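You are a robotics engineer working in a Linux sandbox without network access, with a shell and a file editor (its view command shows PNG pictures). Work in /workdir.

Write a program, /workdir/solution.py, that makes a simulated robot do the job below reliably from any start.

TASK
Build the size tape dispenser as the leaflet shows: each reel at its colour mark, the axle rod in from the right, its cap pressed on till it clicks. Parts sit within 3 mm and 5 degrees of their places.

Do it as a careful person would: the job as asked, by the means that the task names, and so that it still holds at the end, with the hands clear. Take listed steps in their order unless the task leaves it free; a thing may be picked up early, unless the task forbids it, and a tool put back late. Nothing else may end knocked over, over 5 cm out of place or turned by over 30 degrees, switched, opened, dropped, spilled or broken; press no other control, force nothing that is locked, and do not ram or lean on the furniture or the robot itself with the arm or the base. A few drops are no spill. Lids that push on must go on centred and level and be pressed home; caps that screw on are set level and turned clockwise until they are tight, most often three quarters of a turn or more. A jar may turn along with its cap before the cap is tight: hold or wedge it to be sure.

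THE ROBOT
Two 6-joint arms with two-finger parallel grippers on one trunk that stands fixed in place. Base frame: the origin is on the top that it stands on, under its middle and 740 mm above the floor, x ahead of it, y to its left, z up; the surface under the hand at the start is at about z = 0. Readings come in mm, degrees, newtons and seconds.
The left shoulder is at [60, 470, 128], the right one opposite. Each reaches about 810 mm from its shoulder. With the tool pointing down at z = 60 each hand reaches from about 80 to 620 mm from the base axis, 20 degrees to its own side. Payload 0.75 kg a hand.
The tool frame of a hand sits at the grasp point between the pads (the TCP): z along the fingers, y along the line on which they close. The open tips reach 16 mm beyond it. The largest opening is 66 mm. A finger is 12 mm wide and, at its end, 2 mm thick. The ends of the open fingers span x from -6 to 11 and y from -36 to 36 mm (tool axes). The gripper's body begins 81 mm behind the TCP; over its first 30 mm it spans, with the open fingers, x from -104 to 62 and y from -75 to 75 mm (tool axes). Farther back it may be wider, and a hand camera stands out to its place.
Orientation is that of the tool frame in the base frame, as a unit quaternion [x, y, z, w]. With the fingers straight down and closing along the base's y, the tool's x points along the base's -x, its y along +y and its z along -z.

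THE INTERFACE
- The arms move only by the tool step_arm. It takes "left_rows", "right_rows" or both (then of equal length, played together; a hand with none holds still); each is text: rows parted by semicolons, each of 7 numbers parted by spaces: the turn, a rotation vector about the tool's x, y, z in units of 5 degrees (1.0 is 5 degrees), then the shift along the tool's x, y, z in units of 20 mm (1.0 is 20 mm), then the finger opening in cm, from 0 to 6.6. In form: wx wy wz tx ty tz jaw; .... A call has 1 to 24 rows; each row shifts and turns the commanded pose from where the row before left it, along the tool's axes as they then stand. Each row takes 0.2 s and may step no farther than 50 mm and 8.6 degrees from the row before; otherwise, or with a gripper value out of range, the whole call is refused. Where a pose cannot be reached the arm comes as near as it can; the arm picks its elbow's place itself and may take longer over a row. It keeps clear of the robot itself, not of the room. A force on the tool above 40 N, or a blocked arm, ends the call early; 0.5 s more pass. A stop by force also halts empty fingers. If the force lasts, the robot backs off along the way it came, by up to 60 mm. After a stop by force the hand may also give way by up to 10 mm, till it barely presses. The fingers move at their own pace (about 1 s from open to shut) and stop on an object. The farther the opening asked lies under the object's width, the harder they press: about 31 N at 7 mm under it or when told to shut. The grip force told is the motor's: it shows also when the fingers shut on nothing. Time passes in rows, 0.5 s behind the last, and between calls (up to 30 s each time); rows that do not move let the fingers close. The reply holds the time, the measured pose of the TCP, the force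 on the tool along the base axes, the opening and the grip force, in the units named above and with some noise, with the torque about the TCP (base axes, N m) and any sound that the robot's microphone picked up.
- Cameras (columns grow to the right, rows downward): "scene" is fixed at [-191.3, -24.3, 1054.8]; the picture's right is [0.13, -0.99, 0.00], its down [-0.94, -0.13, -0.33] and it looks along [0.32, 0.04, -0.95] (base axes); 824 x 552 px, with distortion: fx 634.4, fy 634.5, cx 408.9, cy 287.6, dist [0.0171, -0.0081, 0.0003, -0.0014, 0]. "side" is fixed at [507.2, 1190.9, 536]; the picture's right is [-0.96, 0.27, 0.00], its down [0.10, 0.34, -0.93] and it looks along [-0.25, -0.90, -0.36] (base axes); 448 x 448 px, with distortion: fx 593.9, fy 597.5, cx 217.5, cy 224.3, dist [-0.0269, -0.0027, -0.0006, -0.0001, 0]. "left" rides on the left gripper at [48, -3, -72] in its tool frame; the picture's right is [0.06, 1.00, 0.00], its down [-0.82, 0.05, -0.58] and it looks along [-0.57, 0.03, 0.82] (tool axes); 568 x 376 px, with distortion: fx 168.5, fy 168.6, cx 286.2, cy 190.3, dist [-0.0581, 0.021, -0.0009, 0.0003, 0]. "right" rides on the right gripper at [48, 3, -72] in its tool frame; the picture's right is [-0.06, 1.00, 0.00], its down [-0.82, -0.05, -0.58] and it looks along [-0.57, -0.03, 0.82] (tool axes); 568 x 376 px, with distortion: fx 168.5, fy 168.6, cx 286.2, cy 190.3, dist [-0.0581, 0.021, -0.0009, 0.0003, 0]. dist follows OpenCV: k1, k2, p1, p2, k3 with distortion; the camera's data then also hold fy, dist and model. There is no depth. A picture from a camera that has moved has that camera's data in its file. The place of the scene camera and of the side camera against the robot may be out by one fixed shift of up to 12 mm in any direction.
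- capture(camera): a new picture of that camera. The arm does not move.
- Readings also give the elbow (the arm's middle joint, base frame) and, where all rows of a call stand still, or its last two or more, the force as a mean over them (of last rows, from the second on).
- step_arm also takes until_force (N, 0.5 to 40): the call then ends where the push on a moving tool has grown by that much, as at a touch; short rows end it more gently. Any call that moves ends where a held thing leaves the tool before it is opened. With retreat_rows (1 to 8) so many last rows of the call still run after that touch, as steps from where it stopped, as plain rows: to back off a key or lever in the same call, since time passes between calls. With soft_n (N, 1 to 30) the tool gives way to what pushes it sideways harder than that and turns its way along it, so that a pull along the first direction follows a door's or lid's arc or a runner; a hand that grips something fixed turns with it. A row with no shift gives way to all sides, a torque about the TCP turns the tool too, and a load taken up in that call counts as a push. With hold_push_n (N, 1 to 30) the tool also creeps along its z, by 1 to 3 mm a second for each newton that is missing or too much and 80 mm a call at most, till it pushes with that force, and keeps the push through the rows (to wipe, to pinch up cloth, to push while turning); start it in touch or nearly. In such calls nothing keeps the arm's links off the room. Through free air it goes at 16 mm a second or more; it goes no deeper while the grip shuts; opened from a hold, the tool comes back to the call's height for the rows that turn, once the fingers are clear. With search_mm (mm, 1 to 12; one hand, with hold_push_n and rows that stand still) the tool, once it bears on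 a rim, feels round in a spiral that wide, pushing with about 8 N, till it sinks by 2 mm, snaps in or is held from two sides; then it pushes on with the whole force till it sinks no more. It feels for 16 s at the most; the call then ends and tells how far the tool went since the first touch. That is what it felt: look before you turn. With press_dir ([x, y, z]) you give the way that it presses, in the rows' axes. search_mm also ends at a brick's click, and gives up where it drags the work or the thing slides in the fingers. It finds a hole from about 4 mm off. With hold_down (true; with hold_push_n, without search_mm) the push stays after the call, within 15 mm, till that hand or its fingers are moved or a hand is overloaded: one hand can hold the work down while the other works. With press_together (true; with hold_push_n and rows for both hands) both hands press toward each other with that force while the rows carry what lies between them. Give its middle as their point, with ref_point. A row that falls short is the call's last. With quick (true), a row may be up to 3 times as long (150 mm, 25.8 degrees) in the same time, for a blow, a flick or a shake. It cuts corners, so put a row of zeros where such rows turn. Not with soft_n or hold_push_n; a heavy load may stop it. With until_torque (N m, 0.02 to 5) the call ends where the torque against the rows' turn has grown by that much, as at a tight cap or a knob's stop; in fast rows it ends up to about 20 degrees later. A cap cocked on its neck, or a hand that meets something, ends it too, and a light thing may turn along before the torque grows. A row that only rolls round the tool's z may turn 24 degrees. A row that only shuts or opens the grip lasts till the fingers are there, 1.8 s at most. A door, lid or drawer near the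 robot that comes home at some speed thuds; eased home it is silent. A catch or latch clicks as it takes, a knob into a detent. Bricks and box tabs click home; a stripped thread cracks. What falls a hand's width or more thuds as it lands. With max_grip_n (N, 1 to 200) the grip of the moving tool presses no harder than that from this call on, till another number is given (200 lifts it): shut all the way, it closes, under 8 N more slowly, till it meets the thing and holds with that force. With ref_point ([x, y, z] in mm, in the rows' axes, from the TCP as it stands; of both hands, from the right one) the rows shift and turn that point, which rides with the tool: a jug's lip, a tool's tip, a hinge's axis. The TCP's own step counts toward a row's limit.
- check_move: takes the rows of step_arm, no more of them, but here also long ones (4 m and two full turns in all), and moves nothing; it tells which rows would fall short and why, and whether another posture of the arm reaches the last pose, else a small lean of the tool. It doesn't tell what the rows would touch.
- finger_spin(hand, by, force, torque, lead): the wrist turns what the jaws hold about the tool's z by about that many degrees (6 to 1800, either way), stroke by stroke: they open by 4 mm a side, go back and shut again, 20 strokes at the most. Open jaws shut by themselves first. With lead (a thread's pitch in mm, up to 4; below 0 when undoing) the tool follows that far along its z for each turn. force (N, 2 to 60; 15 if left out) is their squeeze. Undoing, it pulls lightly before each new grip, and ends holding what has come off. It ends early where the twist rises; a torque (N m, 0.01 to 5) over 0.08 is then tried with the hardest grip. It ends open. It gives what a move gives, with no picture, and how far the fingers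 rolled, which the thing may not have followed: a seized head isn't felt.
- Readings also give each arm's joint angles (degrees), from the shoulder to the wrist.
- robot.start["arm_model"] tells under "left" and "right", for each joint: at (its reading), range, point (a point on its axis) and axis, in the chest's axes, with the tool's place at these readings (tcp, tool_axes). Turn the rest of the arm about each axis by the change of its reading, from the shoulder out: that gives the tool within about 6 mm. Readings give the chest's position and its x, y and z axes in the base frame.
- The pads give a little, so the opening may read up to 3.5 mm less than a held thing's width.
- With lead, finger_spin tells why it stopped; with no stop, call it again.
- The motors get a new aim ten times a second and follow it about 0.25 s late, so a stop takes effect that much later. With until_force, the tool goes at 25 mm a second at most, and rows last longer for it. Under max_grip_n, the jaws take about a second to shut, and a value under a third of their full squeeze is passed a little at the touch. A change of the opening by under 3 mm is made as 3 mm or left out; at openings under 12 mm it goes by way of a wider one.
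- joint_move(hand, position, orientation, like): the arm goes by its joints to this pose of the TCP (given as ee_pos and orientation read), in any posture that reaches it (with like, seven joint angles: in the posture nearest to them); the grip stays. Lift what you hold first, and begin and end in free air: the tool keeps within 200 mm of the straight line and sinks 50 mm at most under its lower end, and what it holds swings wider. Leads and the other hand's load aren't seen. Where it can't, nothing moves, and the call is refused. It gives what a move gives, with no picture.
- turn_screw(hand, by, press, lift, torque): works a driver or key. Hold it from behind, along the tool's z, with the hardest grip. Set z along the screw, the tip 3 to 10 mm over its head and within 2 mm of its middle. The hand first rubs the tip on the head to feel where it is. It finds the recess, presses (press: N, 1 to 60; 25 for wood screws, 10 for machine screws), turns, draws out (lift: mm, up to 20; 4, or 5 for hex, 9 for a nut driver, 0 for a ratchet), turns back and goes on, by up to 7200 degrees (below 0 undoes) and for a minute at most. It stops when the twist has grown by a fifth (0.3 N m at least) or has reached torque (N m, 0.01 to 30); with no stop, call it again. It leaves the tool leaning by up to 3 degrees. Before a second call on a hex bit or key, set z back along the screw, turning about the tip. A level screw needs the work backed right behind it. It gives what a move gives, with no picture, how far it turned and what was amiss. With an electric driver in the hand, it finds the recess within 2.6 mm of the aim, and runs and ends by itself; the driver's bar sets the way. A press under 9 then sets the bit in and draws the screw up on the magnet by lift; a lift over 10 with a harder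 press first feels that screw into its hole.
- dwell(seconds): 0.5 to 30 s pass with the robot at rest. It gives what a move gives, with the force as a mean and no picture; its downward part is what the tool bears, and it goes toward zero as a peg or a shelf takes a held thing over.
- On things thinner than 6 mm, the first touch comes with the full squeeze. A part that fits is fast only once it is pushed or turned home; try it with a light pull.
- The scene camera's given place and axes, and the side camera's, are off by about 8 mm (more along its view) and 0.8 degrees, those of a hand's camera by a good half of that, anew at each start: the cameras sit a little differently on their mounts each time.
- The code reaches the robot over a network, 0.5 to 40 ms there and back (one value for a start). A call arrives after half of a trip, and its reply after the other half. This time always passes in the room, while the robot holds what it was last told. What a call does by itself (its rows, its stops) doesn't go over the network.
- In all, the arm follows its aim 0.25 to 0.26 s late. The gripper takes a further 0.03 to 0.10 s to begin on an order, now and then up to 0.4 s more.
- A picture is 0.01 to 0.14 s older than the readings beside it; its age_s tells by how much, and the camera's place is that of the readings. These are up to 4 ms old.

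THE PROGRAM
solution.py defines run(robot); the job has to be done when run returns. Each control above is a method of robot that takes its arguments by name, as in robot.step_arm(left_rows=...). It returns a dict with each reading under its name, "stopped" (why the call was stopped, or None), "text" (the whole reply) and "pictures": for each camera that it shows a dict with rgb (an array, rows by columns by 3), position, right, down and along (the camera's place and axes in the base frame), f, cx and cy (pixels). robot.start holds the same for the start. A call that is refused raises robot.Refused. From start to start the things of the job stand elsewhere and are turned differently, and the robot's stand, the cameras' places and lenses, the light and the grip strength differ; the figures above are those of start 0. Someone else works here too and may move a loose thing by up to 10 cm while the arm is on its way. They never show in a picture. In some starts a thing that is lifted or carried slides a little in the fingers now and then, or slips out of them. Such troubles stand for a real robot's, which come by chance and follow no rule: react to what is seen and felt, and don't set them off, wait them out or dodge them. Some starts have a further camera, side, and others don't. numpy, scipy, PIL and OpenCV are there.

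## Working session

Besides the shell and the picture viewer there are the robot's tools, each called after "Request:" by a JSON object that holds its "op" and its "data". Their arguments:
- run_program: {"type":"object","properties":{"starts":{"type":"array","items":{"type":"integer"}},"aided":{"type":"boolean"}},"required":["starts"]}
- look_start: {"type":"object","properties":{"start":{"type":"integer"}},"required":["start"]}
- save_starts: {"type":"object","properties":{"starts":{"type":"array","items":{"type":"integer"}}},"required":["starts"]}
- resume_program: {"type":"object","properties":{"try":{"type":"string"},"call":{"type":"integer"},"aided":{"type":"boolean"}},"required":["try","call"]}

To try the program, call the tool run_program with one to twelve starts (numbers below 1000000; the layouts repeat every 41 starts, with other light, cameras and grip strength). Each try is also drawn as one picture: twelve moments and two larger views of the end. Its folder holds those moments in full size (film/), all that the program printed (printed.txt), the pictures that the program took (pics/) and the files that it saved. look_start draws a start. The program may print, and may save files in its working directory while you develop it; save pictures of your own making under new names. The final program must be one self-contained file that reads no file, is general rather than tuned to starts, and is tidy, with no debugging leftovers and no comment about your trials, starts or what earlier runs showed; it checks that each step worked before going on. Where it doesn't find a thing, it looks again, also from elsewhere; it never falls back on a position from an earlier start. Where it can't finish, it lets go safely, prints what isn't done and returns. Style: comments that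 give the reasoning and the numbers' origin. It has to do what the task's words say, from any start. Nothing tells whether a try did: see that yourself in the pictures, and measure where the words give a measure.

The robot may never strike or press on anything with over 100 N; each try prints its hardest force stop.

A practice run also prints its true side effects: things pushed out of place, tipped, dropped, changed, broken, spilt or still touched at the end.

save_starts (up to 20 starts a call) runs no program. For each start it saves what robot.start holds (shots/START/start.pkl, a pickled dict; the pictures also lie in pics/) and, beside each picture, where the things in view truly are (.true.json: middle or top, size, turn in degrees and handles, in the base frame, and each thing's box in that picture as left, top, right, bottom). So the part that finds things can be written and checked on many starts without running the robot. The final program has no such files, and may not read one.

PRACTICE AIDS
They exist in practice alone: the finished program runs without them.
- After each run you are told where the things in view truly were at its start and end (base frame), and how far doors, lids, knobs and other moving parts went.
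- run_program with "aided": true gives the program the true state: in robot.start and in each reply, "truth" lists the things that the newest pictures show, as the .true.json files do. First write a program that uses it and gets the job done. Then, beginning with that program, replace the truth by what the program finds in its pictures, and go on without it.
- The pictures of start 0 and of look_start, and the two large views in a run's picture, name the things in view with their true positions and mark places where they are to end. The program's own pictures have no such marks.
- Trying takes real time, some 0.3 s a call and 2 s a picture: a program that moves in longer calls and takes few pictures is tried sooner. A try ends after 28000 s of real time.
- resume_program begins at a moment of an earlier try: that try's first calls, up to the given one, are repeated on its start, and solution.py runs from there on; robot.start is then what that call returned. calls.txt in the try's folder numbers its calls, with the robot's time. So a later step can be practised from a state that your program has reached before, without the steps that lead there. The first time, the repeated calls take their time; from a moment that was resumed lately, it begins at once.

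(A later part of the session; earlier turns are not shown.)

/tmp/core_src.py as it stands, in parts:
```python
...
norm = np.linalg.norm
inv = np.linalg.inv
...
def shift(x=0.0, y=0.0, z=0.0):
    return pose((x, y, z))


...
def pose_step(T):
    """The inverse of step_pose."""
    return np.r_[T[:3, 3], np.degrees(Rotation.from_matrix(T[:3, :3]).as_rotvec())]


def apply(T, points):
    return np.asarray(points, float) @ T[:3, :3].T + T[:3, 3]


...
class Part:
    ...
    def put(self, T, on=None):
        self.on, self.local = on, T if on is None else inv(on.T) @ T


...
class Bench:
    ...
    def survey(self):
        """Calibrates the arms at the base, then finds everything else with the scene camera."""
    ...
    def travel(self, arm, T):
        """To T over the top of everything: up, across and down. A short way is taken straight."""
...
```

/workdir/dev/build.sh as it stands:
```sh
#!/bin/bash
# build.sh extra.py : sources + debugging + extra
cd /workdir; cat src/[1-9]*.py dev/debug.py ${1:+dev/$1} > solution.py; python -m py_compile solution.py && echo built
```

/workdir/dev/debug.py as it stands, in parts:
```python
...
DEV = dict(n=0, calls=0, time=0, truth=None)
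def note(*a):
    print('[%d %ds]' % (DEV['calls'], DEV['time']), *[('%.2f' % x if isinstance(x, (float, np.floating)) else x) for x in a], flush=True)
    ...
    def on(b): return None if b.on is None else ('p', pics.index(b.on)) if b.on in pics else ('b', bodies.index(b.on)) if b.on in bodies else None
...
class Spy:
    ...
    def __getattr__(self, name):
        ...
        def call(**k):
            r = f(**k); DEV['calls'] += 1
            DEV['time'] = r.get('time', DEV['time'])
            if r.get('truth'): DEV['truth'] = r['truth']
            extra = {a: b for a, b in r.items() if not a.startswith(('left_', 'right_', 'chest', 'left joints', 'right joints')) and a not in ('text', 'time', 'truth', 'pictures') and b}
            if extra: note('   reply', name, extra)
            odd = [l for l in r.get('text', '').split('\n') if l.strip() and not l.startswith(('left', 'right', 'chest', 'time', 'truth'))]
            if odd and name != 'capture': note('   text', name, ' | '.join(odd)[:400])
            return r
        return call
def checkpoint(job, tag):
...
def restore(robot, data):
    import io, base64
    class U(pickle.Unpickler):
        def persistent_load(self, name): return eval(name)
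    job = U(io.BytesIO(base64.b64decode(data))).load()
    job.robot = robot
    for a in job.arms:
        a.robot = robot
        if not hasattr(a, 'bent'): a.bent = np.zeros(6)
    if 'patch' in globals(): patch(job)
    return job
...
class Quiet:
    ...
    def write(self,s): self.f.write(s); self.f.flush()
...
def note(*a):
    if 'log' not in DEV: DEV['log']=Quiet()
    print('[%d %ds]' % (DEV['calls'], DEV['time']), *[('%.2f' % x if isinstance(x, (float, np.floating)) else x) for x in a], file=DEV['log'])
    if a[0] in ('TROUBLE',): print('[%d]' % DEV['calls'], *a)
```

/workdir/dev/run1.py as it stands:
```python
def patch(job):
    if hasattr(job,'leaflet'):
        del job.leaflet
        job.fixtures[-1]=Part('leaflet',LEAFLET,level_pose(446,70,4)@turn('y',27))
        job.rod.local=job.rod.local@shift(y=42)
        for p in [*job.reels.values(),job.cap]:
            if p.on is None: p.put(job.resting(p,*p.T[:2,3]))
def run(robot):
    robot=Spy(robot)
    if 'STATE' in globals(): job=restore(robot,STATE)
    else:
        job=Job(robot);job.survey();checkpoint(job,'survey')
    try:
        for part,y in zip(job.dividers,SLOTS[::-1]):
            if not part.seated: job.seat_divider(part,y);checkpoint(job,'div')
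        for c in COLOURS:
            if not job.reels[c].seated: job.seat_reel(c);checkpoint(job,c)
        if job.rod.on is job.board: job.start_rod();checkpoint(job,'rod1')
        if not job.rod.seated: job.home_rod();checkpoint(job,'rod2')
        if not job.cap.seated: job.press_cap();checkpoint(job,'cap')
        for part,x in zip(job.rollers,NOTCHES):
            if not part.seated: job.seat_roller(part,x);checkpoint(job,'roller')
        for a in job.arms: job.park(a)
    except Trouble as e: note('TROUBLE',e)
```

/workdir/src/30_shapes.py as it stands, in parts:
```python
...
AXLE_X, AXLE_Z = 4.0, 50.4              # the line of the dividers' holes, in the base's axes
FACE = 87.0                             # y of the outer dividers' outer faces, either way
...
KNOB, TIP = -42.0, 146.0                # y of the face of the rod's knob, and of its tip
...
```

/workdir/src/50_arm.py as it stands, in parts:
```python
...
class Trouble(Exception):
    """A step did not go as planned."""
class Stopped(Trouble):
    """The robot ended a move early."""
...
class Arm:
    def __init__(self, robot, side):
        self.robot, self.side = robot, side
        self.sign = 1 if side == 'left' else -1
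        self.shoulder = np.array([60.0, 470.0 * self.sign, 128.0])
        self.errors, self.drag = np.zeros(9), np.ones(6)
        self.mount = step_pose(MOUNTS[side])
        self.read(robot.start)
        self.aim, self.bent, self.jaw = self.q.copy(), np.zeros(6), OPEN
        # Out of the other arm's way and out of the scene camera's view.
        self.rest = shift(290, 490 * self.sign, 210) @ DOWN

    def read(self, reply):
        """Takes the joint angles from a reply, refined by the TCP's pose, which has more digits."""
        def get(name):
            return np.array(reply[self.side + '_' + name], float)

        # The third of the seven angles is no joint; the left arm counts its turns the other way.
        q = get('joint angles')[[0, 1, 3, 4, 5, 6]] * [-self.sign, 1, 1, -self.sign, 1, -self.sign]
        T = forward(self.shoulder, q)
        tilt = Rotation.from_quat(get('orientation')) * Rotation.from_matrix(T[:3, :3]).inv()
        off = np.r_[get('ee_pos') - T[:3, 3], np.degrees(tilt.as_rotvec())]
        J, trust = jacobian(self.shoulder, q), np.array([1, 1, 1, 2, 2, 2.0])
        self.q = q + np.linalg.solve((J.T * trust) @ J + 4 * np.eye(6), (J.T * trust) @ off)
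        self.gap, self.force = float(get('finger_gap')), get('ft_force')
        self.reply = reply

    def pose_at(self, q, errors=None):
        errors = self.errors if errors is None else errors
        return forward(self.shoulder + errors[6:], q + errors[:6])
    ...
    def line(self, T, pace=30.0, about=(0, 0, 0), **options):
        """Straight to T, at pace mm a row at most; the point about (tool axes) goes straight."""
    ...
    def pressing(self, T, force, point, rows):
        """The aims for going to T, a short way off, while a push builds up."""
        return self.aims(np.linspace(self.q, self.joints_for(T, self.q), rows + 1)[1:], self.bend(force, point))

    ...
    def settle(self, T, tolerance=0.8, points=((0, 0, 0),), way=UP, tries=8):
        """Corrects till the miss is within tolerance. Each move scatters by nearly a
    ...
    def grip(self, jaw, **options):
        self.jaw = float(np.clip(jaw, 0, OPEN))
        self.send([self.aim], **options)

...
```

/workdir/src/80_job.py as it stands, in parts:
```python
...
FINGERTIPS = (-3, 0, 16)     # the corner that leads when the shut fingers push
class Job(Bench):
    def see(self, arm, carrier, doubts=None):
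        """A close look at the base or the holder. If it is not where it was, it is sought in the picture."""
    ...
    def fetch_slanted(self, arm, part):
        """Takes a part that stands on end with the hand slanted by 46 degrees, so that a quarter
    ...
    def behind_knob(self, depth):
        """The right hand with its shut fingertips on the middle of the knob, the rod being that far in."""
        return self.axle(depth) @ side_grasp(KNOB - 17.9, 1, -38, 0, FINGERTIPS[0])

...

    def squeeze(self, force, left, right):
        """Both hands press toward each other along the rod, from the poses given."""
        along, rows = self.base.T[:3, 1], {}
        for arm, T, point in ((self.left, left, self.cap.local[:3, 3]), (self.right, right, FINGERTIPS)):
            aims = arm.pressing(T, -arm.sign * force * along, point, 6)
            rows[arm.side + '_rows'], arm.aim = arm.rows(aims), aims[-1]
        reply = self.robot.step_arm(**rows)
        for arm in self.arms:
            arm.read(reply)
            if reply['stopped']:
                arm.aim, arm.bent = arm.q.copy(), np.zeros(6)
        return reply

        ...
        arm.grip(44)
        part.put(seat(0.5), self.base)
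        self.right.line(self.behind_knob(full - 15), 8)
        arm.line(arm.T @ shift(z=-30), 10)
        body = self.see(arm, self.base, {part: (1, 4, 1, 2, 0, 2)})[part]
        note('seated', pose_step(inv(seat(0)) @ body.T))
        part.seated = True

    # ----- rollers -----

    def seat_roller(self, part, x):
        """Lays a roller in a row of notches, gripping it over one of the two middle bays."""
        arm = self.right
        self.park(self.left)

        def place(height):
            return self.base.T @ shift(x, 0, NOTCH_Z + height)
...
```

```bash
cd /workdir && grep -v "  #" runs/025_start8/log.txt | cut -c1-220
```

```text
[553 734s] hold [-0.02  1.87  3.64 -3.99 -0.   -0.11] [0.22 0.25 0.74 1.08 0.   0.77]
[555 735s] hold [-0.01  0.12  0.45 -0.91  0.   -0.08] [0.23 0.22 0.71 1.02 0.   0.78]
[571 758s] cap [ 0.64 25.97  0.72] hold [ 2.8  -0.02  8.47] base [287  50  14] rod [291  49  49] cap [292 173  51] d0 [291 134  48]
[578 765s] cap [1.38 9.6  0.42] hold [ 2.87 -0.07  8.24] base [287  50  14] rod [292  50  49] cap [292 157  50] d0 [291 134  48]
[579 768s] squeeze 4 [ 5.1 -2.9 -1.2] [ 2.8 -0.8 -0.9] [-0.8 -1.6  0.3] [0.3 2.2 0.8]
[581 769s] cap [-1.15  8.19  0.24] hold [ 2.89 -0.09  8.04] base [287  50  14] rod [291  51  49] cap [290 155  50] d0 [291 134  48]
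[582 773s] squeeze 8 [-5.5 11.4  0.1] [ 6.6  0.1 -2.9] [ 0.2 -4.8  0.2] [-2.3  0.8 -0.6]
[584 774s] cap [0.26 5.04 0.32] hold [ 2.91 -0.11  8.06] base [287  50  14] rod [291  49  49] cap [291 152  50] d0 [291 134  48]
[585 778s]    reply step_arm {'heard': 'snap'}
[585 778s]    text step_arm heard: snap
[585 778s] squeeze 12 [-4.7 17.1  1.5] [ 0.7 -9.5 -2.4] [-0.4 -6.8 -0.3] [-2.1  0.1  0. ]
[587 779s] cap [-0.59  2.8  -0.66] hold [ 2.73 -0.11  8.48] base [287  50  14] rod [291  48  49] cap [290 150  49] d0 [291 134  48]
[588 783s] squeeze 16 [-4.8 20.2  2. ] [ -2.  -17.3  -1.7] [ 0.3 -8.3 -0.5] [ 1.3 -1.2  1.2]
[590 784s] cap [ 0.13  2.02 -0.89] hold [ 2.69 -0.07  8.57] base [287  50  14] rod [292  47  49] cap [291 148  49] d0 [291 133  48]
[591 788s] squeeze 20 [-0.4 20.6 -1.1] [ -0.8 -24.3   2.1] [ 0.9 -8.6 -0.3] [ 4.8 -1.3  2. ]
[593 789s] cap [ 0.47  1.19 -0.65] hold [ 2.62 -0.11  8.67] base [287  50  14] rod [292  47  50] cap [291 148  49] d0 [291 134  48]
[594 793s] squeeze 24 [ 5.5 18.4 -5.6] [  3.2 -21.4   2.7] [ 0.9 -8.3 -0.1] [ 3.1 -1.2  0.2]
[596 794s] cap [ 0.48  1.11 -0.34] hold [ 2.59 -0.08  8.65] base [287  50  14] rod [292  47  50] cap [291 148  50] d0 [291 134  48]
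[597 797s] squeeze 28 [ 5.  17.7 -5. ] [  2.4 -21.5   5.1] [ -2.7 -10.6   0.8] [-6.8  4.2  0. ]
[599 798s] cap [-1.8  -0.16  0.26] hold [ 2.59 -0.08  8.65] base [286  52  14] rod [289  53  50] cap [288 154  50] d0 [289 133  48]
[600 802s]    reply step_arm {'stopped': 'stopped in row 6 (left hand): the force on the tool passed its limit at 40 N (the readings are from after the stop); the commanded pose is now the measured one', 'stops so far': 
[600 802s]    text step_arm stops so far: 1, the hardest at 40 N | stopped in row 6 (left hand): the force on the tool passed its limit at 40 N (the readings are from after the stop); the commanded pose is now the measur
[600 802s] squeeze 32 [-1.8  2.   2.4] [-1.8 -2.3 -0.4] [ -1.4 -14.7   1.1] [-8.6  4.3 -0.2]
[601 803s]    reply dwell {'stops so far': '1, the hardest at 40 N'}
[601 803s]    text dwell stops so far: 1, the hardest at 40 N
[602 803s] cap [-0.52 -0.18 -0.17] hold [ 2.59 -0.08  8.65] base [287  51  14] rod [290  53  51] cap [289 154  50] d0 [290 129  48]
[603 811s]    reply step_arm {'stops so far': '1, the hardest at 40 N'}
[603 811s]    text step_arm stops so far: 1, the hardest at 40 N
[604 812s]    reply dwell {'stops so far': '1, the hardest at 40 N'}
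[604 812s]    text dwell stops so far: 1, the hardest at 40 N
[605 812s] cap [-0.39 -0.25 -0.14] hold [ 2.59 -0.08  8.65] base [287  51  14] rod [290  53  52] cap [290 155  51] d0 [291 129  49]
[606 819s]    reply step_arm {'stops so far': '1, the hardest at 40 N'}
[606 819s]    text step_arm stops so far: 1, the hardest at 40 N
[607 820s]    reply step_arm {'stops so far': '1, the hardest at 40 N'}
[607 820s]    text step_arm stops so far: 1, the hardest at 40 N
[608 821s]    reply step_arm {'stops so far': '1, the hardest at 40 N'}
[608 821s]    text step_arm stops so far: 1, the hardest at 40 N
[609 822s]    reply dwell {'stops so far': '1, the hardest at 40 N'}
[609 822s]    text dwell stops so far: 1, the hardest at 40 N
[610 822s] base [287  51  14] rod [291  50  49] cap [291 151  49] d0 [291 134  48]
```

```bash
cd /workdir && python - <<'E'
s=open('src/80_job.py').read()
a=s.index("    def squeeze(");b=s.index("    # ----- rollers")
s=s[:a]+'''    def press_together(self, force, goals, points):
        """Both hands go to their goals while a push toward each other, along the rod, builds up or fades."""
        rows = {}
        for arm, T, point in zip(self.arms, goals, points):
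            aims = arm.pressing(T, -arm.sign * force * self.base.T[:3, 1], point, 4)
            rows[arm.side + '_rows'], arm.aim = arm.rows(aims), aims[-1]
        reply = self.robot.step_arm(**rows)
        for arm in self.arms:
            arm.read(reply)
            if reply['stopped']:
                arm.aim, arm.bent = arm.q.copy(), np.zeros(6)
        if reply['stopped']:
            raise Stopped('the hands were stopped: %s' % reply['stopped'])

    def squeeze(self, left):
        """Presses the cap and the knob together, harder and harder, till the cap snaps on.

        It snaps only if it is centred on the pin within a millimetre or two, so what the
        hands drift off the rod's line under the load is made good at every step.
        """
        along, starts = self.base.T[:3, 1], (left, self.right.T)
        points, trims = (self.cap.local[:3, 3], FINGERTIPS), np.zeros((2, 3))
        for force in (4, 7, 10, 13, 16, 20, 24):
            moved = np.array([apply(arm.T, p) - apply(T, p) for arm, T, p in zip(self.arms, starts, points)])
            due = np.outer([(moved[0] - moved[1]) @ along, 0], along)
            trims += 0.5 * (due - moved)
            self.press_together(force, [shift(*d) @ T for d, T in zip(due + trims, starts)], points)
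            note('squeeze', force, self.left.force, self.right.force, moved.ravel())
            if self.snapped() or norm(moved - due, axis=1).max() > 6:
                break
        self.press_together(0, [arm.T for arm in self.arms], points)

    def snapped(self):
        return any('snap' in sound or 'click' in sound for sound in self.left.heard + self.right.heard)

    def press_cap(self):
        arm, part, full = self.left, self.cap, TIP - KNOB
        if part.on is not arm:
            self.fetch_slanted(arm, part)
            checkpoint(self, 'capheld')

        def seat(gap, off=(0, 0)):
            return self.base.T @ shift(AXLE_X + off[0], FACE + 10 + gap, AXLE_Z - 0.5 + off[1])

        def goal(gap, off=(0, 0)):
            return seat(gap, off) @ inv(part.local)

        def gap():
            body = self.see(arm, self.base, {part: (0.4, 2, 2, 3, 0, 1)})[part]
            if body.match > 0.45:
                part.put(body.T, arm)
            note('cap', pose_step(inv(seat(0)) @ part.T), 'hold', pose_step(part.local)[:3])
            return apply(inv(seat(0)), part.T[:3, 3])[1]

        self.travel(arm, goal(26))
        self.right.jaw = 0
        self.travel(self.right, shift(z=12) @ self.behind_knob(full - 16))
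        self.left.heard.clear()
        self.right.heard.clear()
        # The pin stands out by 14 mm, so a cap that gets nearer than that has it inside.
        for off in ((0, 0), (0, 0), (0, 0), (0, 1.5), (0, -1.5), (1.5, 0), (-1.5, 0), (0, 0), (0, 3), (0, -3)):
            self.right.line(self.behind_knob(full - 10))
            self.see(self.right, self.base)
            self.right.settle(self.behind_knob(full - 6), 1.0, [FINGERTIPS])
            self.right.line(self.behind_knob(full), 3, touching=True)
            gap()
            arm.settle(goal(17.5, off), 0.7, [part.local[:3, 3]], self.base.T[:3, 1])
            arm.line(goal(8, off), 3, touching=True)
            left = gap()
            if left < 11.5:
                self.squeeze(goal(left, np.multiply(off, 0.5)))
            if self.snapped():
                break
            arm.line(goal(22), 5)
        else:
            raise Trouble('the cap does not snap on')
        arm.grip(44)
        part.put(seat(2), self.base)
        self.right.line(self.behind_knob(full - 15), 8)
        arm.line(arm.T @ shift(z=-30), 10)
        body = self.see(arm, self.base, {part: (1, 3, 1, 2, 0, 2)})[part]
        note('seated', pose_step(inv(seat(0)) @ body.T))
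        part.seated = True

'''+s[b:]
open('src/80_job.py','w').write(s)
s=open('src/50_arm.py').read()
s=s.replace("""        self.read(robot.start)
""","""        self.heard = []
        self.read(robot.start)
""").replace("""        self.reply = reply
""","""        self.reply = reply
        if reply.get('heard'):
            self.heard.append(str(reply['heard']))
""")
open('src/50_arm.py','w').write(s)
s=open('dev/debug.py').read()
s=s.replace("'truth', 'pictures') and b}","'truth', 'pictures', 'stops so far') and b}")
a=s.index("            odd = [");b=s.index("            return r\n")
s=s[:a]+s[b:]
s=s.replace("        if not hasattr(a, 'bent'): a.bent = np.zeros(6)\n","        if not hasattr(a, 'heard'): a.heard = []\n")
s+='''def truths():
    return '; '.join('%s %s y%d t%d'%(e['name'].split()[-1],np.array(e['centre']).astype(int),e.get('yaw',0),e.get('tilt',0)) for e in DEV['truth'] or [] if e['name'].split()[-1] not in ('shorts','t-shirt','leaflet'))
'''
open('dev/debug.py','w').write(s)
s=open('dev/run1.py').read()
s=s[s.index('def run('):].replace("    except Trouble as e: note('TROUBLE',e)","""    except Trouble as e:
        note('TROUBLE',e); robot.dwell(seconds=3); robot.capture(camera='scene'); note(truths())""").replace("job=Job(robot);job.survey();checkpoint(job,'survey')\n    try:\n","job=Job(robot)\n    try:\n        if 'STATE' not in globals(): job.survey();checkpoint(job,'survey')\n")
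open('dev/run1.py','w').write(s)
E
dev/build.sh run1.py
```

```text
built
```

Request:
{"op": "run_program", "data": {"starts": [0,1,2,4,6,9,11,16], "aided": true}}

```text
start 0: the program ran to its end; ended at 783 s after 552 calls; force stops 0; side effects: tr rod is still touched; picture: runs/026_start0/film.png
truly, at the start (base frame, mm): tape dispenser base middle [282.0, 63.0, 14.0], turned -87.0 degrees; plywood divider middle [277.0, 414.0, 43.0], turned -90.0 degrees; plywood divider middle [277.0, 372.0, 43.0], turned -90.0 degrees; plywood divider middle [277.0, 330.0, 43.0], turned -90.0 degrees; plywood divider middle [277.0, 288.0, 43.0], turned -90.0 degrees; plywood divider middle [277.0, 246.0, 43.0], turned -90.0 degrees; size tape reel middle [309.0, -230.0, 20.0], turned -90.0 degrees; size tape reel middle [159.0, -124.0, 16.0], turned -130.0 degrees; size tape reel middle [279.0, -142.0, 20.0], turned 60.0 degrees; size tape reel middle [63.0, -132.0, 12.0], turned 30.0 degrees; axle rod middle [297.0, -365.0, 26.0], turned -90.0 degrees; guide roller middle [297.0, -289.0, 26.0], turned -90.0 degrees; guide roller middle [297.0, -327.0, 26.0], turned -90.0 degrees; end cap middle [395.0, -174.0, 18.0], turned -56.0 degrees; reel board middle [297.0, -250.0, 13.0], turned -90.0 degrees; tape dispenser leaflet middle [555.0, 52.0, 133.0], turned -89.0 degrees
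truly, at the end (base frame, mm): tape dispenser base middle [406.0, 134.0, 14.0], turned -94.0 degrees; plywood divider middle [417.0, 218.0, 48.0], turned -94.0 degrees; plywood divider middle [412.0, 176.0, 48.0], turned -94.0 degrees; plywood divider middle [409.0, 134.0, 48.0], turned -95.0 degrees; plywood divider middle [406.0, 96.0, 52.0], turned -94.0 degrees; plywood divider middle [401.0, 53.0, 50.0], turned -94.0 degrees; size tape reel middle [415.0, 193.0, 50.0], turned -5.0 degrees; size tape reel middle [410.0, 151.0, 50.0], turned 176.0 degrees; size tape reel middle [408.0, 119.0, 49.0], turned -4.0 degrees; size tape reel middle [406.0, 77.0, 50.0], turned 176.0 degrees; axle rod middle [394.0, 1.0, 50.0], turned -8.0 degrees; guide roller middle [297.0, -289.0, 26.0], turned -90.0 degrees; guide roller middle [297.0, -327.0, 26.0], turned -90.0 degrees; end cap middle [395.0, -174.0, 18.0], turned -56.0 degrees; tape dispenser leaflet middle [569.0, 51.0, 133.0], turned -92.0 degrees; divider holder middle [276.0, 336.0, 10.0], turned -90.0 degrees
[550] TROUBLE the base is not where it was

start 1: the program ran to its end; ended at 708 s after 534 calls; force stops 0; side effects: none; picture: runs/026_start1/film.png
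truly, at the start (base frame, mm): tape dispenser base middle [281.0, 75.0, 14.0], turned -83.0 degrees; plywood divider middle [277.0, 414.0, 43.0], turned -90.0 degrees; plywood divider middle [277.0, 372.0, 43.0], turned -90.0 degrees; plywood divider middle [277.0, 330.0, 43.0], turned -90.0 degrees; plywood divider middle [277.0, 288.0, 43.0], turned -90.0 degrees; plywood divider middle [277.0, 246.0, 43.0], turned -90.0 degrees; size tape reel middle [309.0, -230.0, 20.0], turned -90.0 degrees; size tape reel middle [197.0, -132.0, 20.0], turned -142.0 degrees; size tape reel middle [309.0, -148.0, 20.0], turned -10.0 degrees; size tape reel middle [225.0, -230.0, 20.0], turned 30.0 degrees; axle rod middle [297.0, -365.0, 26.0], turned -90.0 degrees; guide roller middle [297.0, -289.0, 26.0], turned -90.0 degrees; guide roller middle [297.0, -327.0, 26.0], turned -90.0 degrees; end cap middle [545.0, -183.0, 10.0], turned 93.0 degrees; tape dispenser leaflet middle [533.0, 71.0, 133.0], turned -92.0 degrees; reel board middle [297.0, -250.0, 13.0], turned -90.0 degrees
truly, at the end (base frame, mm): tape dispenser base middle [281.0, 75.0, 14.0], turned -83.0 degrees; plywood divider middle [274.0, 159.0, 48.0], turned -83.0 degrees; plywood divider middle [279.0, 117.0, 48.0], turned -83.0 degrees; plywood divider middle [284.0, 76.0, 48.0], turned -83.0 degrees; plywood divider middle [290.0, 34.0, 48.0], turned -83.0 degrees; plywood divider middle [295.0, -8.0, 48.0], turned -83.0 degrees; size tape reel middle [278.0, 138.0, 49.0], turned -173.0 degrees; size tape reel middle [283.0, 97.0, 49.0], turned -173.0 degrees; size tape reel middle [288.0, 55.0, 50.0], turned -173.0 degrees; size tape reel middle [292.0, 14.0, 49.0], turned -173.0 degrees; axle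 rod middle [285.0, 72.0, 49.0], turned 7.0 degrees; guide roller middle [297.0, -289.0, 26.0], turned -90.0 degrees; guide roller middle [297.0, -327.0, 26.0], turned -90.0 degrees; end cap middle [545.0, -183.0, 10.0], turned 93.0 degrees; reel board middle [297.0, -250.0, 13.0], turned -90.0 degrees; teal t-shirt middle [330.0, 634.0, 32.0], its own corners (two of the hem, then the upper outer ends) [[251.0, 630.0, 1.0], [323.0, 638.0, 1.0], [379.0, 536.0, 1.0], [275.0, 711.0, 1.0]], the middle of its top edge [414.0, 612.0, 5.0], 20% lying open
[532] TROUBLE the cap is not where it was

start 2: the program ran to its end; ended at 931 s after 692 calls; force stops 0; side effects: none; picture: runs/026_start2/film.png
truly, at the start (base frame, mm): tape dispenser base middle [279.0, 19.0, 14.0], turned -81.0 degrees; plywood divider middle [277.0, 364.0, 43.0], turned -90.0 degrees; plywood divider middle [277.0, 322.0, 43.0], turned -90.0 degrees; plywood divider middle [277.0, 280.0, 43.0], turned -90.0 degrees; plywood divider middle [277.0, 238.0, 43.0], turned -90.0 degrees; plywood divider middle [277.0, 196.0, 43.0], turned -90.0 degrees; size tape reel middle [296.0, -285.0, 20.0], turned -94.0 degrees; size tape reel middle [165.0, -178.0, 18.0], turned -136.0 degrees; size tape reel middle [302.0, -203.0, 20.0], turned -14.0 degrees; size tape reel middle [212.0, -279.0, 20.0], turned 26.0 degrees; axle rod middle [275.0, -419.0, 26.0], turned -94.0 degrees; guide roller middle [280.0, -343.0, 26.0], turned -94.0 degrees; guide roller middle [278.0, -381.0, 26.0], turned -94.0 degrees; end cap middle [472.0, -306.0, 10.0], turned 143.0 degrees; reel board middle [283.0, -304.0, 13.0], turned -94.0 degrees; tape dispenser leaflet middle [538.0, 23.0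, 133.0], turned -92.0 degrees
truly, at the end (base frame, mm): tape dispenser base middle [280.0, 19.0, 14.0], turned -81.0 degrees; plywood divider middle [270.0, 102.0, 48.0], turned -81.0 degrees; plywood divider middle [277.0, 62.0, 48.0], turned -81.0 degrees; plywood divider middle [283.0, 20.0, 48.0], turned -81.0 degrees; plywood divider middle [290.0, -22.0, 48.0], turned -81.0 degrees; plywood divider middle [297.0, -63.0, 48.0], turned -81.0 degrees; size tape reel middle [273.0, 82.0, 49.0], turned -171.0 degrees; size tape reel middle [279.0, 41.0, 50.0], turned 9.0 degrees; size tape reel middle [287.0, 0.0, 50.0], turned 9.0 degrees; size tape reel middle [294.0, -40.0, 50.0], turned -171.0 degrees; axle rod middle [284.0, 16.0, 49.0], turned 9.0 degrees; guide roller middle [321.0, 24.0, 77.0], turned -171.0 degrees; guide roller middle [247.0, 15.0, 77.0], turned -171.0 degrees; end cap middle [268.0, 116.0, 49.0], turned 9.0 degrees; hemmed pair of shorts middle [282.0, -576.0, 32.0], its own corners (two of the hem, then the upper outer ends) [[267.0, -557.0, 1.0], [269.0, -639.0, 1.0], [333.0, -635.0, 3.0], [334.0, -515.0, 2.0]], the middle of its top edge [344.0, -573.0, 2.0], 16% lying open; teal t-shirt middle [330.0, 584.0, 32.0], its own corners (two of the hem, then the upper outer ends) [[251.0, 580.0, 1.0], [323.0, 588.0, 1.0], [379.0, 486.0, 1.0], [275.0, 661.0, 1.0]], the middle of its top edge [414.0, 562.0, 5.0], 20% lying open

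start 4: the program ran to its end; ended at 896 s after 685 calls; force stops 0; side effects: tr cap is still touched; picture: runs/026_start4/film.png
truly, at the start (base frame, mm): tape dispenser base middle [337.0, 50.0, 14.0], turned -90.0 degrees; plywood divider middle [328.0, 408.0, 43.0], turned -93.0 degrees; plywood divider middle [326.0, 366.0, 43.0], turned -93.0 degrees; plywood divider middle [324.0, 324.0, 43.0], turned -93.0 degrees; plywood divider middle [322.0, 282.0, 43.0], turned -93.0 degrees; plywood divider middle [320.0, 240.0, 43.0], turned -93.0 degrees; size tape reel middle [348.0, -227.0, 20.0], turned -94.0 degrees; size tape reel middle [270.0, -140.0, 20.0], turned -54.0 degrees; size tape reel middle [424.0, -122.0, 20.0], turned 55.0 degrees; size tape reel middle [264.0, -222.0, 20.0], turned 26.0 degrees; axle rod middle [327.0, -362.0, 26.0], turned -94.0 degrees; guide roller middle [332.0, -286.0, 26.0], turned -94.0 degrees; guide roller middle [329.0, -324.0, 26.0], turned -94.0 degrees; end cap middle [558.0, -209.0, 10.0], turned 29.0 degrees; reel board middle [335.0, -246.0, 13.0], turned -94.0 degrees; divider holder middle [324.0, 324.0, 10.0], turned -93.0 degrees
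truly, at the end (base frame, mm): tape dispenser base middle [333.0, 55.0, 14.0], turned -89.0 degrees; plywood divider middle [336.0, 139.0, 48.0], turned -89.0 degrees; plywood divider middle [337.0, 97.0, 48.0], turned -89.0 degrees; plywood divider middle [338.0, 55.0, 48.0], turned -89.0 degrees; plywood divider middle [338.0, 13.0, 48.0], turned -89.0 degrees; plywood divider middle [339.0, -29.0, 48.0], turned -89.0 degrees; size tape reel middle [337.0, 118.0, 49.0], turned -179.0 degrees; size tape reel middle [337.0, 76.0, 49.0], turned -179.0 degrees; size tape reel middle [338.0, 35.0, 50.0], turned 1.0 degrees; size tape reel middle [338.0, -8.0, 50.0], turned -179.0 degrees; axle rod middle [338.0, 52.0, 49.0], turned 1.0 degrees; guide roller middle [332.0, -286.0, 26.0], turned -94.0 degrees; guide roller middle [329.0, -324.0, 26.0], turned -94.0 degrees; end cap middle [560.0, -209.0, 47.0], turned 29.0 degrees; reel board middle [335.0, -246.0, 13.0], turned -94.0 degrees; teal t-shirt middle [380.0, 634.0, 32.0], its own corners (two of the hem, then the upper outer ends) [[301.0, 630.0, 1.0], [373.0, 638.0, 1.0], [429.0, 536.0, 1.0], [325.0, 711.0, 1.0]], the middle of its top edge [464.0, 612.0, 5.0], 20% lying open
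[683] TROUBLE there is no free place for the cap

start 6: the program ran to its end; ended at 928 s after 681 calls; force stops 0; side effects: none; picture: runs/026_start6/film.png
truly, at the start (base frame, mm): tape dispenser base middle [278.0, -61.0, 14.0], turned -96.0 degrees; plywood divider middle [277.0, 314.0, 43.0], turned -90.0 degrees; plywood divider middle [277.0, 272.0, 43.0], turned -90.0 degrees; plywood divider middle [277.0, 230.0, 43.0], turned -90.0 degrees; plywood divider middle [277.0, 188.0, 43.0], turned -90.0 degrees; plywood divider middle [277.0, 146.0, 43.0], turned -90.0 degrees; size tape reel middle [309.0, -330.0, 20.0], turned -90.0 degrees; size tape reel middle [225.0, -248.0, 20.0], turned -50.0 degrees; size tape reel middle [384.0, -247.0, 20.0], turned 105.0 degrees; size tape reel middle [225.0, -330.0, 20.0], turned 30.0 degrees; axle rod middle [297.0, -465.0, 26.0], turned -90.0 degrees; guide roller middle [297.0, -389.0, 26.0], turned -90.0 degrees; guide roller middle [297.0, -427.0, 26.0], turned -90.0 degrees; end cap middle [483.0, -411.0, 10.0], turned 53.0 degrees; teal t-shirt middle [330.0, 534.0, 32.0], its own corners (two of the hem, then the upper outer ends) [[251.0, 530.0, 1.0], [323.0, 538.0, 1.0], [379.0, 436.0, 1.0], [275.0, 611.0, 1.0]], the middle of its top edge [414.0, 512.0, 5.0], 20% lying open; divider holder middle [277.0, 230.0, 10.0], turned -90.0 degrees
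truly, at the end (base frame, mm): tape dispenser base middle [288.0, 32.0, 14.0], turned -76.0 degrees; plywood divider middle [272.0, 115.0, 48.0], turned -76.0 degrees; plywood divider middle [281.0, 74.0, 48.0], turned -76.0 degrees; plywood divider middle [292.0, 33.0, 48.0], turned -76.0 degrees; plywood divider middle [302.0, -7.0, 48.0], turned -76.0 degrees; plywood divider middle [312.0, -48.0, 48.0], turned -76.0 degrees; size tape reel middle [278.0, 89.0, 49.0], turned -166.0 degrees; size tape reel middle [287.0, 53.0, 49.0], turned 13.0 degrees; size tape reel middle [298.0, 9.0, 49.0], turned -166.0 degrees; size tape reel middle [306.0, -25.0, 49.0], turned -166.0 degrees; axle rod middle [293.0, 30.0, 49.0], turned 14.0 degrees; guide roller middle [348.0, -39.0, 77.0], turned -166.0 degrees; guide roller middle [297.0, -427.0, 26.0], turned -90.0 degrees; end cap middle [268.0, 128.0, 49.0], turned 14.0 degrees; teal t-shirt middle [330.0, 534.0, 32.0], its own corners (two of the hem, then the upper outer ends) [[251.0, 530.0, 1.0], [323.0, 538.0, 1.0], [379.0, 436.0, 1.0], [275.0, 611.0, 1.0]], the middle of its top edge [414.0, 512.0, 5.0], 20% lying open; tape dispenser leaflet middle [556.0, -73.0, 133.0], turned -95.0 degrees
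[679] TROUBLE the base is not where it was

start 9: the program ran to its end; ended at 926 s after 681 calls; force stops 0; side effects: none; picture: runs/026_start9/film.png
truly, at the start (base frame, mm): tape dispenser base middle [282.0, 4.0, 14.0], turned -87.0 degrees; plywood divider middle [280.0, 373.0, 43.0], turned -95.0 degrees; plywood divider middle [276.0, 331.0, 43.0], turned -95.0 degrees; plywood divider middle [273.0, 289.0, 43.0], turned -95.0 degrees; plywood divider middle [269.0, 247.0, 43.0], turned -95.0 degrees; plywood divider middle [266.0, 205.0, 43.0], turned -95.0 degrees; size tape reel middle [312.0, -275.0, 20.0], turned -88.0 degrees; size tape reel middle [34.0, -153.0, 12.0], turned -31.0 degrees; size tape reel middle [309.0, -193.0, 20.0], turned -8.0 degrees; size tape reel middle [215.0, -262.0, 20.0], turned -94.0 degrees; axle rod middle [304.0, -410.0, 26.0], turned -88.0 degrees; guide roller middle [302.0, -334.0, 26.0], turned -88.0 degrees; guide roller middle [303.0, -372.0, 26.0], turned -88.0 degrees; end cap middle [372.0, -253.0, 18.0], turned -162.0 degrees; tape dispenser leaflet middle [550.0, -19.0, 133.0], turned -88.0 degrees; reel board middle [300.0, -295.0, 13.0], turned -88.0 degrees
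truly, at the end (base frame, mm): tape dispenser base middle [281.0, 4.0, 14.0], turned -87.0 degrees; plywood divider middle [281.0, 87.0, 48.0], turned -87.0 degrees; plywood divider middle [284.0, 47.0, 48.0], turned -87.0 degrees; plywood divider middle [286.0, 5.0, 48.0], turned -87.0 degrees; plywood divider middle [288.0, -37.0, 48.0], turned -87.0 degrees; plywood divider middle [291.0, -79.0, 48.0], turned -87.0 degrees; size tape reel middle [282.0, 67.0, 49.0], turned -177.0 degrees; size tape reel middle [285.0, 22.0, 49.0], turned 3.0 degrees; size tape reel middle [287.0, -18.0, 49.0], turned 3.0 degrees; size tape reel middle [288.0, -58.0, 50.0], turned 3.0 degrees; axle rod middle [286.0, 2.0, 49.0], turned 3.0 degrees; guide roller middle [323.0, 7.0, 77.0], turned 3.0 degrees; guide roller middle [249.0, 2.0, 77.0], turned 3.0 degrees; end cap middle [281.0, 104.0, 49.0], turned 3.0 degrees; hemmed pair of shorts middle [281.0, -576.0, 32.0], its own corners (two of the hem, then the upper outer ends) [[267.0, -557.0, 1.0], [269.0, -640.0, 1.0], [333.0, -636.0, 3.0], [334.0, -515.0, 2.0]], the middle of its top edge [344.0, -573.0, 2.0], 16% lying open; teal t-shirt middle [330.0, 584.0, 32.0], its own corners (two of the hem, then the upper outer ends) [[251.0, 580.0, 1.0], [323.0, 588.0, 1.0], [379.0, 486.0, 1.0], [275.0, 661.0, 1.0]], the middle of its top edge [414.0, 562.0, 5.0], 20% lying open

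start 11: the program ran to its end; ended at 970 s after 748 calls; force stops 0; side effects: none; picture: runs/026_start11/film.png
truly, at the start (base frame, mm): tape dispenser base middle [337.0, 4.0, 14.0], turned -90.0 degrees; plywood divider middle [360.0, 353.0, 43.0], turned -110.0 degrees; plywood divider middle [346.0, 314.0, 43.0], turned -110.0 degrees; plywood divider middle [332.0, 274.0, 43.0], turned -110.0 degrees; plywood divider middle [318.0, 235.0, 43.0], turned -110.0 degrees; plywood divider middle [303.0, 195.0, 43.0], turned -110.0 degrees; size tape reel middle [359.0, -280.0, 20.0], turned -90.0 degrees; size tape reel middle [275.0, -198.0, 20.0], turned -50.0 degrees; size tape reel middle [359.0, -198.0, 20.0], turned -10.0 degrees; size tape reel middle [275.0, -280.0, 20.0], turned 30.0 degrees; axle rod middle [347.0, -415.0, 26.0], turned -90.0 degrees; guide roller middle [347.0, -339.0, 26.0], turned -90.0 degrees; guide roller middle [347.0, -377.0, 26.0], turned -90.0 degrees; end cap middle [520.0, -268.0, 10.0], turned 69.0 degrees; reel board middle [347.0, -300.0, 13.0], turned -90.0 degrees; tape dispenser leaflet middle [577.0, 26.0, 133.0], turned -89.0 degrees
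truly, at the end (base frame, mm): tape dispenser base middle [342.0, 39.0, 14.0], turned -82.0 degrees; plywood divider middle [333.0, 122.0, 48.0], turned -82.0 degrees; plywood divider middle [339.0, 81.0, 48.0], turned -82.0 degrees; plywood divider middle [345.0, 39.0, 48.0], turned -82.0 degrees; plywood divider middle [351.0, -2.0, 48.0], turned -82.0 degrees; plywood divider middle [358.0, -44.0, 48.0], turned -82.0 degrees; size tape reel middle [336.0, 103.0, 50.0], turned 9.0 degrees; size tape reel middle [343.0, 60.0, 50.0], turned 8.0 degrees; size tape reel middle [348.0, 24.0, 50.0], turned 8.0 degrees; size tape reel middle [354.0, -19.0, 50.0], turned -172.0 degrees; axle rod middle [346.0, 37.0, 49.0], turned 8.0 degrees; guide roller middle [388.0, 3.0, 77.0], turned -171.0 degrees; guide roller middle [315.0, -6.0, 77.0], turned -172.0 degrees; end cap middle [331.0, 137.0, 49.0], turned 8.0 degrees; hemmed pair of shorts middle [332.0, -576.0, 32.0], its own corners (two of the hem, then the upper outer ends) [[317.0, -557.0, 1.0], [319.0, -639.0, 1.0], [383.0, -635.0, 3.0], [384.0, -515.0, 2.0]], the middle of its top edge [394.0, -573.0, 2.0], 16% lying open; teal t-shirt middle [380.0, 585.0, 32.0], its own corners (two of the hem, then the upper outer ends) [[301.0, 580.0, 1.0], [373.0, 588.0, 1.0], [429.0, 486.0, 1.0], [325.0, 661.0, 1.0]], the middle of its top edge [464.0, 562.0, 5.0], 20% lying open

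start 16: the program ran to its end; ended at 935 s after 674 calls; force stops 0; side effects: none; picture: runs/026_start16/film.png
truly, at the start (base frame, mm): tape dispenser base middle [331.0, -17.0, 14.0], turned -94.0 degrees; plywood divider middle [327.0, 364.0, 43.0], turned -90.0 degrees; plywood divider middle [327.0, 322.0, 43.0], turned -90.0 degrees; plywood divider middle [327.0, 280.0, 43.0], turned -90.0 degrees; plywood divider middle [327.0, 238.0, 43.0], turned -90.0 degrees; plywood divider middle [327.0, 196.0, 43.0], turned -90.0 degrees; size tape reel middle [354.0, -277.0, 20.0], turned -88.0 degrees; size tape reel middle [266.0, -198.0, 20.0], turned -48.0 degrees; size tape reel middle [425.0, -189.0, 20.0], turned -136.0 degrees; size tape reel middle [270.0, -280.0, 20.0], turned 32.0 degrees; axle rod middle [347.0, -413.0, 26.0], turned -88.0 degrees; guide roller middle [344.0, -337.0, 26.0], turned -88.0 degrees; guide roller middle [345.0, -375.0, 26.0], turned -88.0 degrees; end cap middle [615.0, -257.0, 10.0], turned 157.0 degrees; reel board middle [342.0, -297.0, 13.0], turned -88.0 degrees; tape dispenser leaflet middle [585.0, 25.0, 133.0], turned -88.0 degrees
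truly, at the end (base frame, mm): tape dispenser base middle [331.0, -16.0, 14.0], turned -94.0 degrees; plywood divider middle [341.0, 67.0, 48.0], turned -94.0 degrees; plywood divider middle [338.0, 25.0, 48.0], turned -94.0 degrees; plywood divider middle [335.0, -17.0, 48.0], turned -94.0 degrees; plywood divider middle [332.0, -59.0, 48.0], turned -94.0 degrees; plywood divider middle [329.0, -101.0, 48.0], turned -94.0 degrees; size tape reel middle [339.0, 47.0, 49.0], turned -4.0 degrees; size tape reel middle [337.0, 3.0, 50.0], turned -4.0 degrees; size tape reel middle [334.0, -38.0, 50.0], turned 176.0 degrees; size tape reel middle [330.0, -80.0, 50.0], turned 176.0 degrees; axle rod middle [335.0, -20.0, 49.0], turned -4.0 degrees; guide roller middle [372.0, -20.0, 77.0], turned -4.0 degrees; guide roller middle [299.0, -12.0, 77.0], turned -4.0 degrees; end cap middle [342.0, 81.0, 49.0], turned -4.0 degrees; hemmed pair of shorts middle [331.0, -576.0, 32.0], its own corners (two of the hem, then the upper outer ends) [[317.0, -557.0, 1.0], [319.0, -640.0, 1.0], [383.0, -636.0, 3.0], [384.0, -515.0, 2.0]], the middle of its top edge [394.0, -573.0, 2.0], 16% lying open; teal t-shirt middle [380.0, 584.0, 32.0], its own corners (two of the hem, then the upper outer ends) [[301.0, 580.0, 1.0], [373.0, 588.0, 1.0], [429.0, 486.0, 1.0], [325.0, 661.0, 1.0]], the middle of its top edge [464.0, 562.0, 5.0], 20% lying open
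```

```bash
cd /workdir; for s in 0 1 4; do echo "== $s"; grep -v "  #" runs/026_start$s/log.txt | tail -n $([ $s = 0 ] && echo 14 || echo 6) | head -n -1| cut -c1-170; done; grep -h "spot cap\|leaflet" runs/026_start*/log.txt | grep -v "base \[" | cut -c1-100 | awk '$1+0<100' | grep "^\[[0-9][0-9] "; grep -c "reply" runs/026_start*/log.txt; grep -h reply runs/026_start*/log.txt | cut -c1-150
```

```text
== 0
[494 689s] lowered [-0.65  0.71  0.67  0.05 -0.03  0.3 ] [-0.3 -0.7  6.1]
[499 693s] seated [ 0.76  0.57  0.66  0.67 -0.    0.47] [0.32 1.07 1.15 1.46 0.   0.55]
[499 693s] checkpoint blue
[513 718s] took rod 7.00
[522 731s] hold [ 0.08 -0.87  0.43  1.05  0.   -0.16] [0.09 0.16 0.54 0.41 0.   0.1 ]
[527 734s] pushed 10 [ 2.19  3.88 -1.42 -0.73  0.34 -0.24] base [ 0.09  0.41 -0.1  -0.   -0.02  0.09] [ -7.7 -10.3  -1.4]
[532 741s] hold [ 0.07 -0.13  0.4   2.68  0.    0.08] [0.08 0.17 0.53 0.32 0.   0.09]
[537 745s] pushed 10 [ 0.09  4.12  1.59 -1.14  0.39 -0.51] base [ 0.31  1.78  0.2   0.06 -0.04  0.14] [ -7.6 -10.7   0.2]
[540 750s] pushed 56 [-6.55 38.46  3.03 -1.18  0.34 -1.78] base [ 2.06 18.35  0.08  0.57 -0.33  1.61] [-5.5 -9.6 -1.4]
[544 759s] pushed 56 [-2.48 47.   -1.41 -1.24  0.12 -0.94] base [ 1.19  5.02  0.08 -0.07  0.13  0.81] [ -7.5 -11.9  -1.5]
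[547 765s] pushed 98 [-13.49  90.88  -3.6   -0.89   0.29  -5.4 ] base [ 8.96  2.07 -0.46 -0.45 -0.1   4.53] [ -9.1 -16.3  -2.5]
[550 770s] spot base []
[550 770s] TROUBLE the base is not where it was
== 1
[522 688s] pushed 189.00 187.97 base [ 0.33 -0.07 -0.32 -0.03 -0.03  0.04] [-5.4 -8.1  1.2]
[524 690s] rod [-0.   -0.03  0.    0.    0.    0.  ]
[525 692s] checkpoint rod2
[532 704s] spot cap []
[532 704s] TROUBLE the cap is not where it was
== 4
[675 882s] spot cap [(0.38, array([ 559. , -207.5]), 0)]
[675 882s] sight cap [ 558.22 -206.79    8.96] [0.   0.01 1.  ] [0.88 1.95 0.87 6.6  0.   6.58]
[680 888s] took cap 20.50
[683 890s] hold [-0.2   1.01  0.18  0.36  0.    0.13] [0.24 1.   0.6  4.83 0.   0.97]
[683 890s] TROUBLE there is no free place for the cap
[95 177s] spot cap [(0.66, array([ 392.5, -177.5]), 0)]
[95 177s] leaflet 0.66 [465.  50.]
[56 104s] spot cap [(0.15, array([ 287.5, -462.5]), 0)]
[56 104s] leaflet 0.66 [445.  80.]
[56 103s] spot cap [(0.6, array([ 517.5, -270. ]), 0)]
[56 103s] leaflet 0.75 [480.  25.]
[56 103s] spot cap [(0.56, array([ 605., -255.]), 0)]
[56 103s] leaflet 0.73 [485.  25.]
[56 104s] spot cap [(0.63, array([ 480. , -312.5]), 0)]
[56 104s] leaflet 0.63 [445.  25.]
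[56 103s] spot cap [(0.6, array([ 545. , -207.5]), 0)]
[56 103s] leaflet 0.72 [490.  50.]
[56 101s] spot cap [(0.57, array([ 487.5, -410. ]), 0)]
[56 101s] leaflet 0.73 [470. -60.]
[56 103s] spot cap [(0.51, array([ 375., -255.]), 0)]
[56 103s] leaflet 0.73 [455. -20.]
runs/026_start0/log.txt:0
runs/026_start1/log.txt:0
runs/026_start11/log.txt:1
runs/026_start16/log.txt:1
runs/026_start2/log.txt:1
runs/026_start4/log.txt:0
runs/026_start6/log.txt:1
runs/026_start9/log.txt:1
[678 870s]    reply step_arm {'heard': 'snap'}
[609 840s]    reply step_arm {'heard': 'snap'}
[630 839s]    reply step_arm {'heard': 'snap'}
[639 855s]    reply step_arm {'heard': 'snap'}
[611 824s]    reply step_arm {'heard': 'snap'}
```

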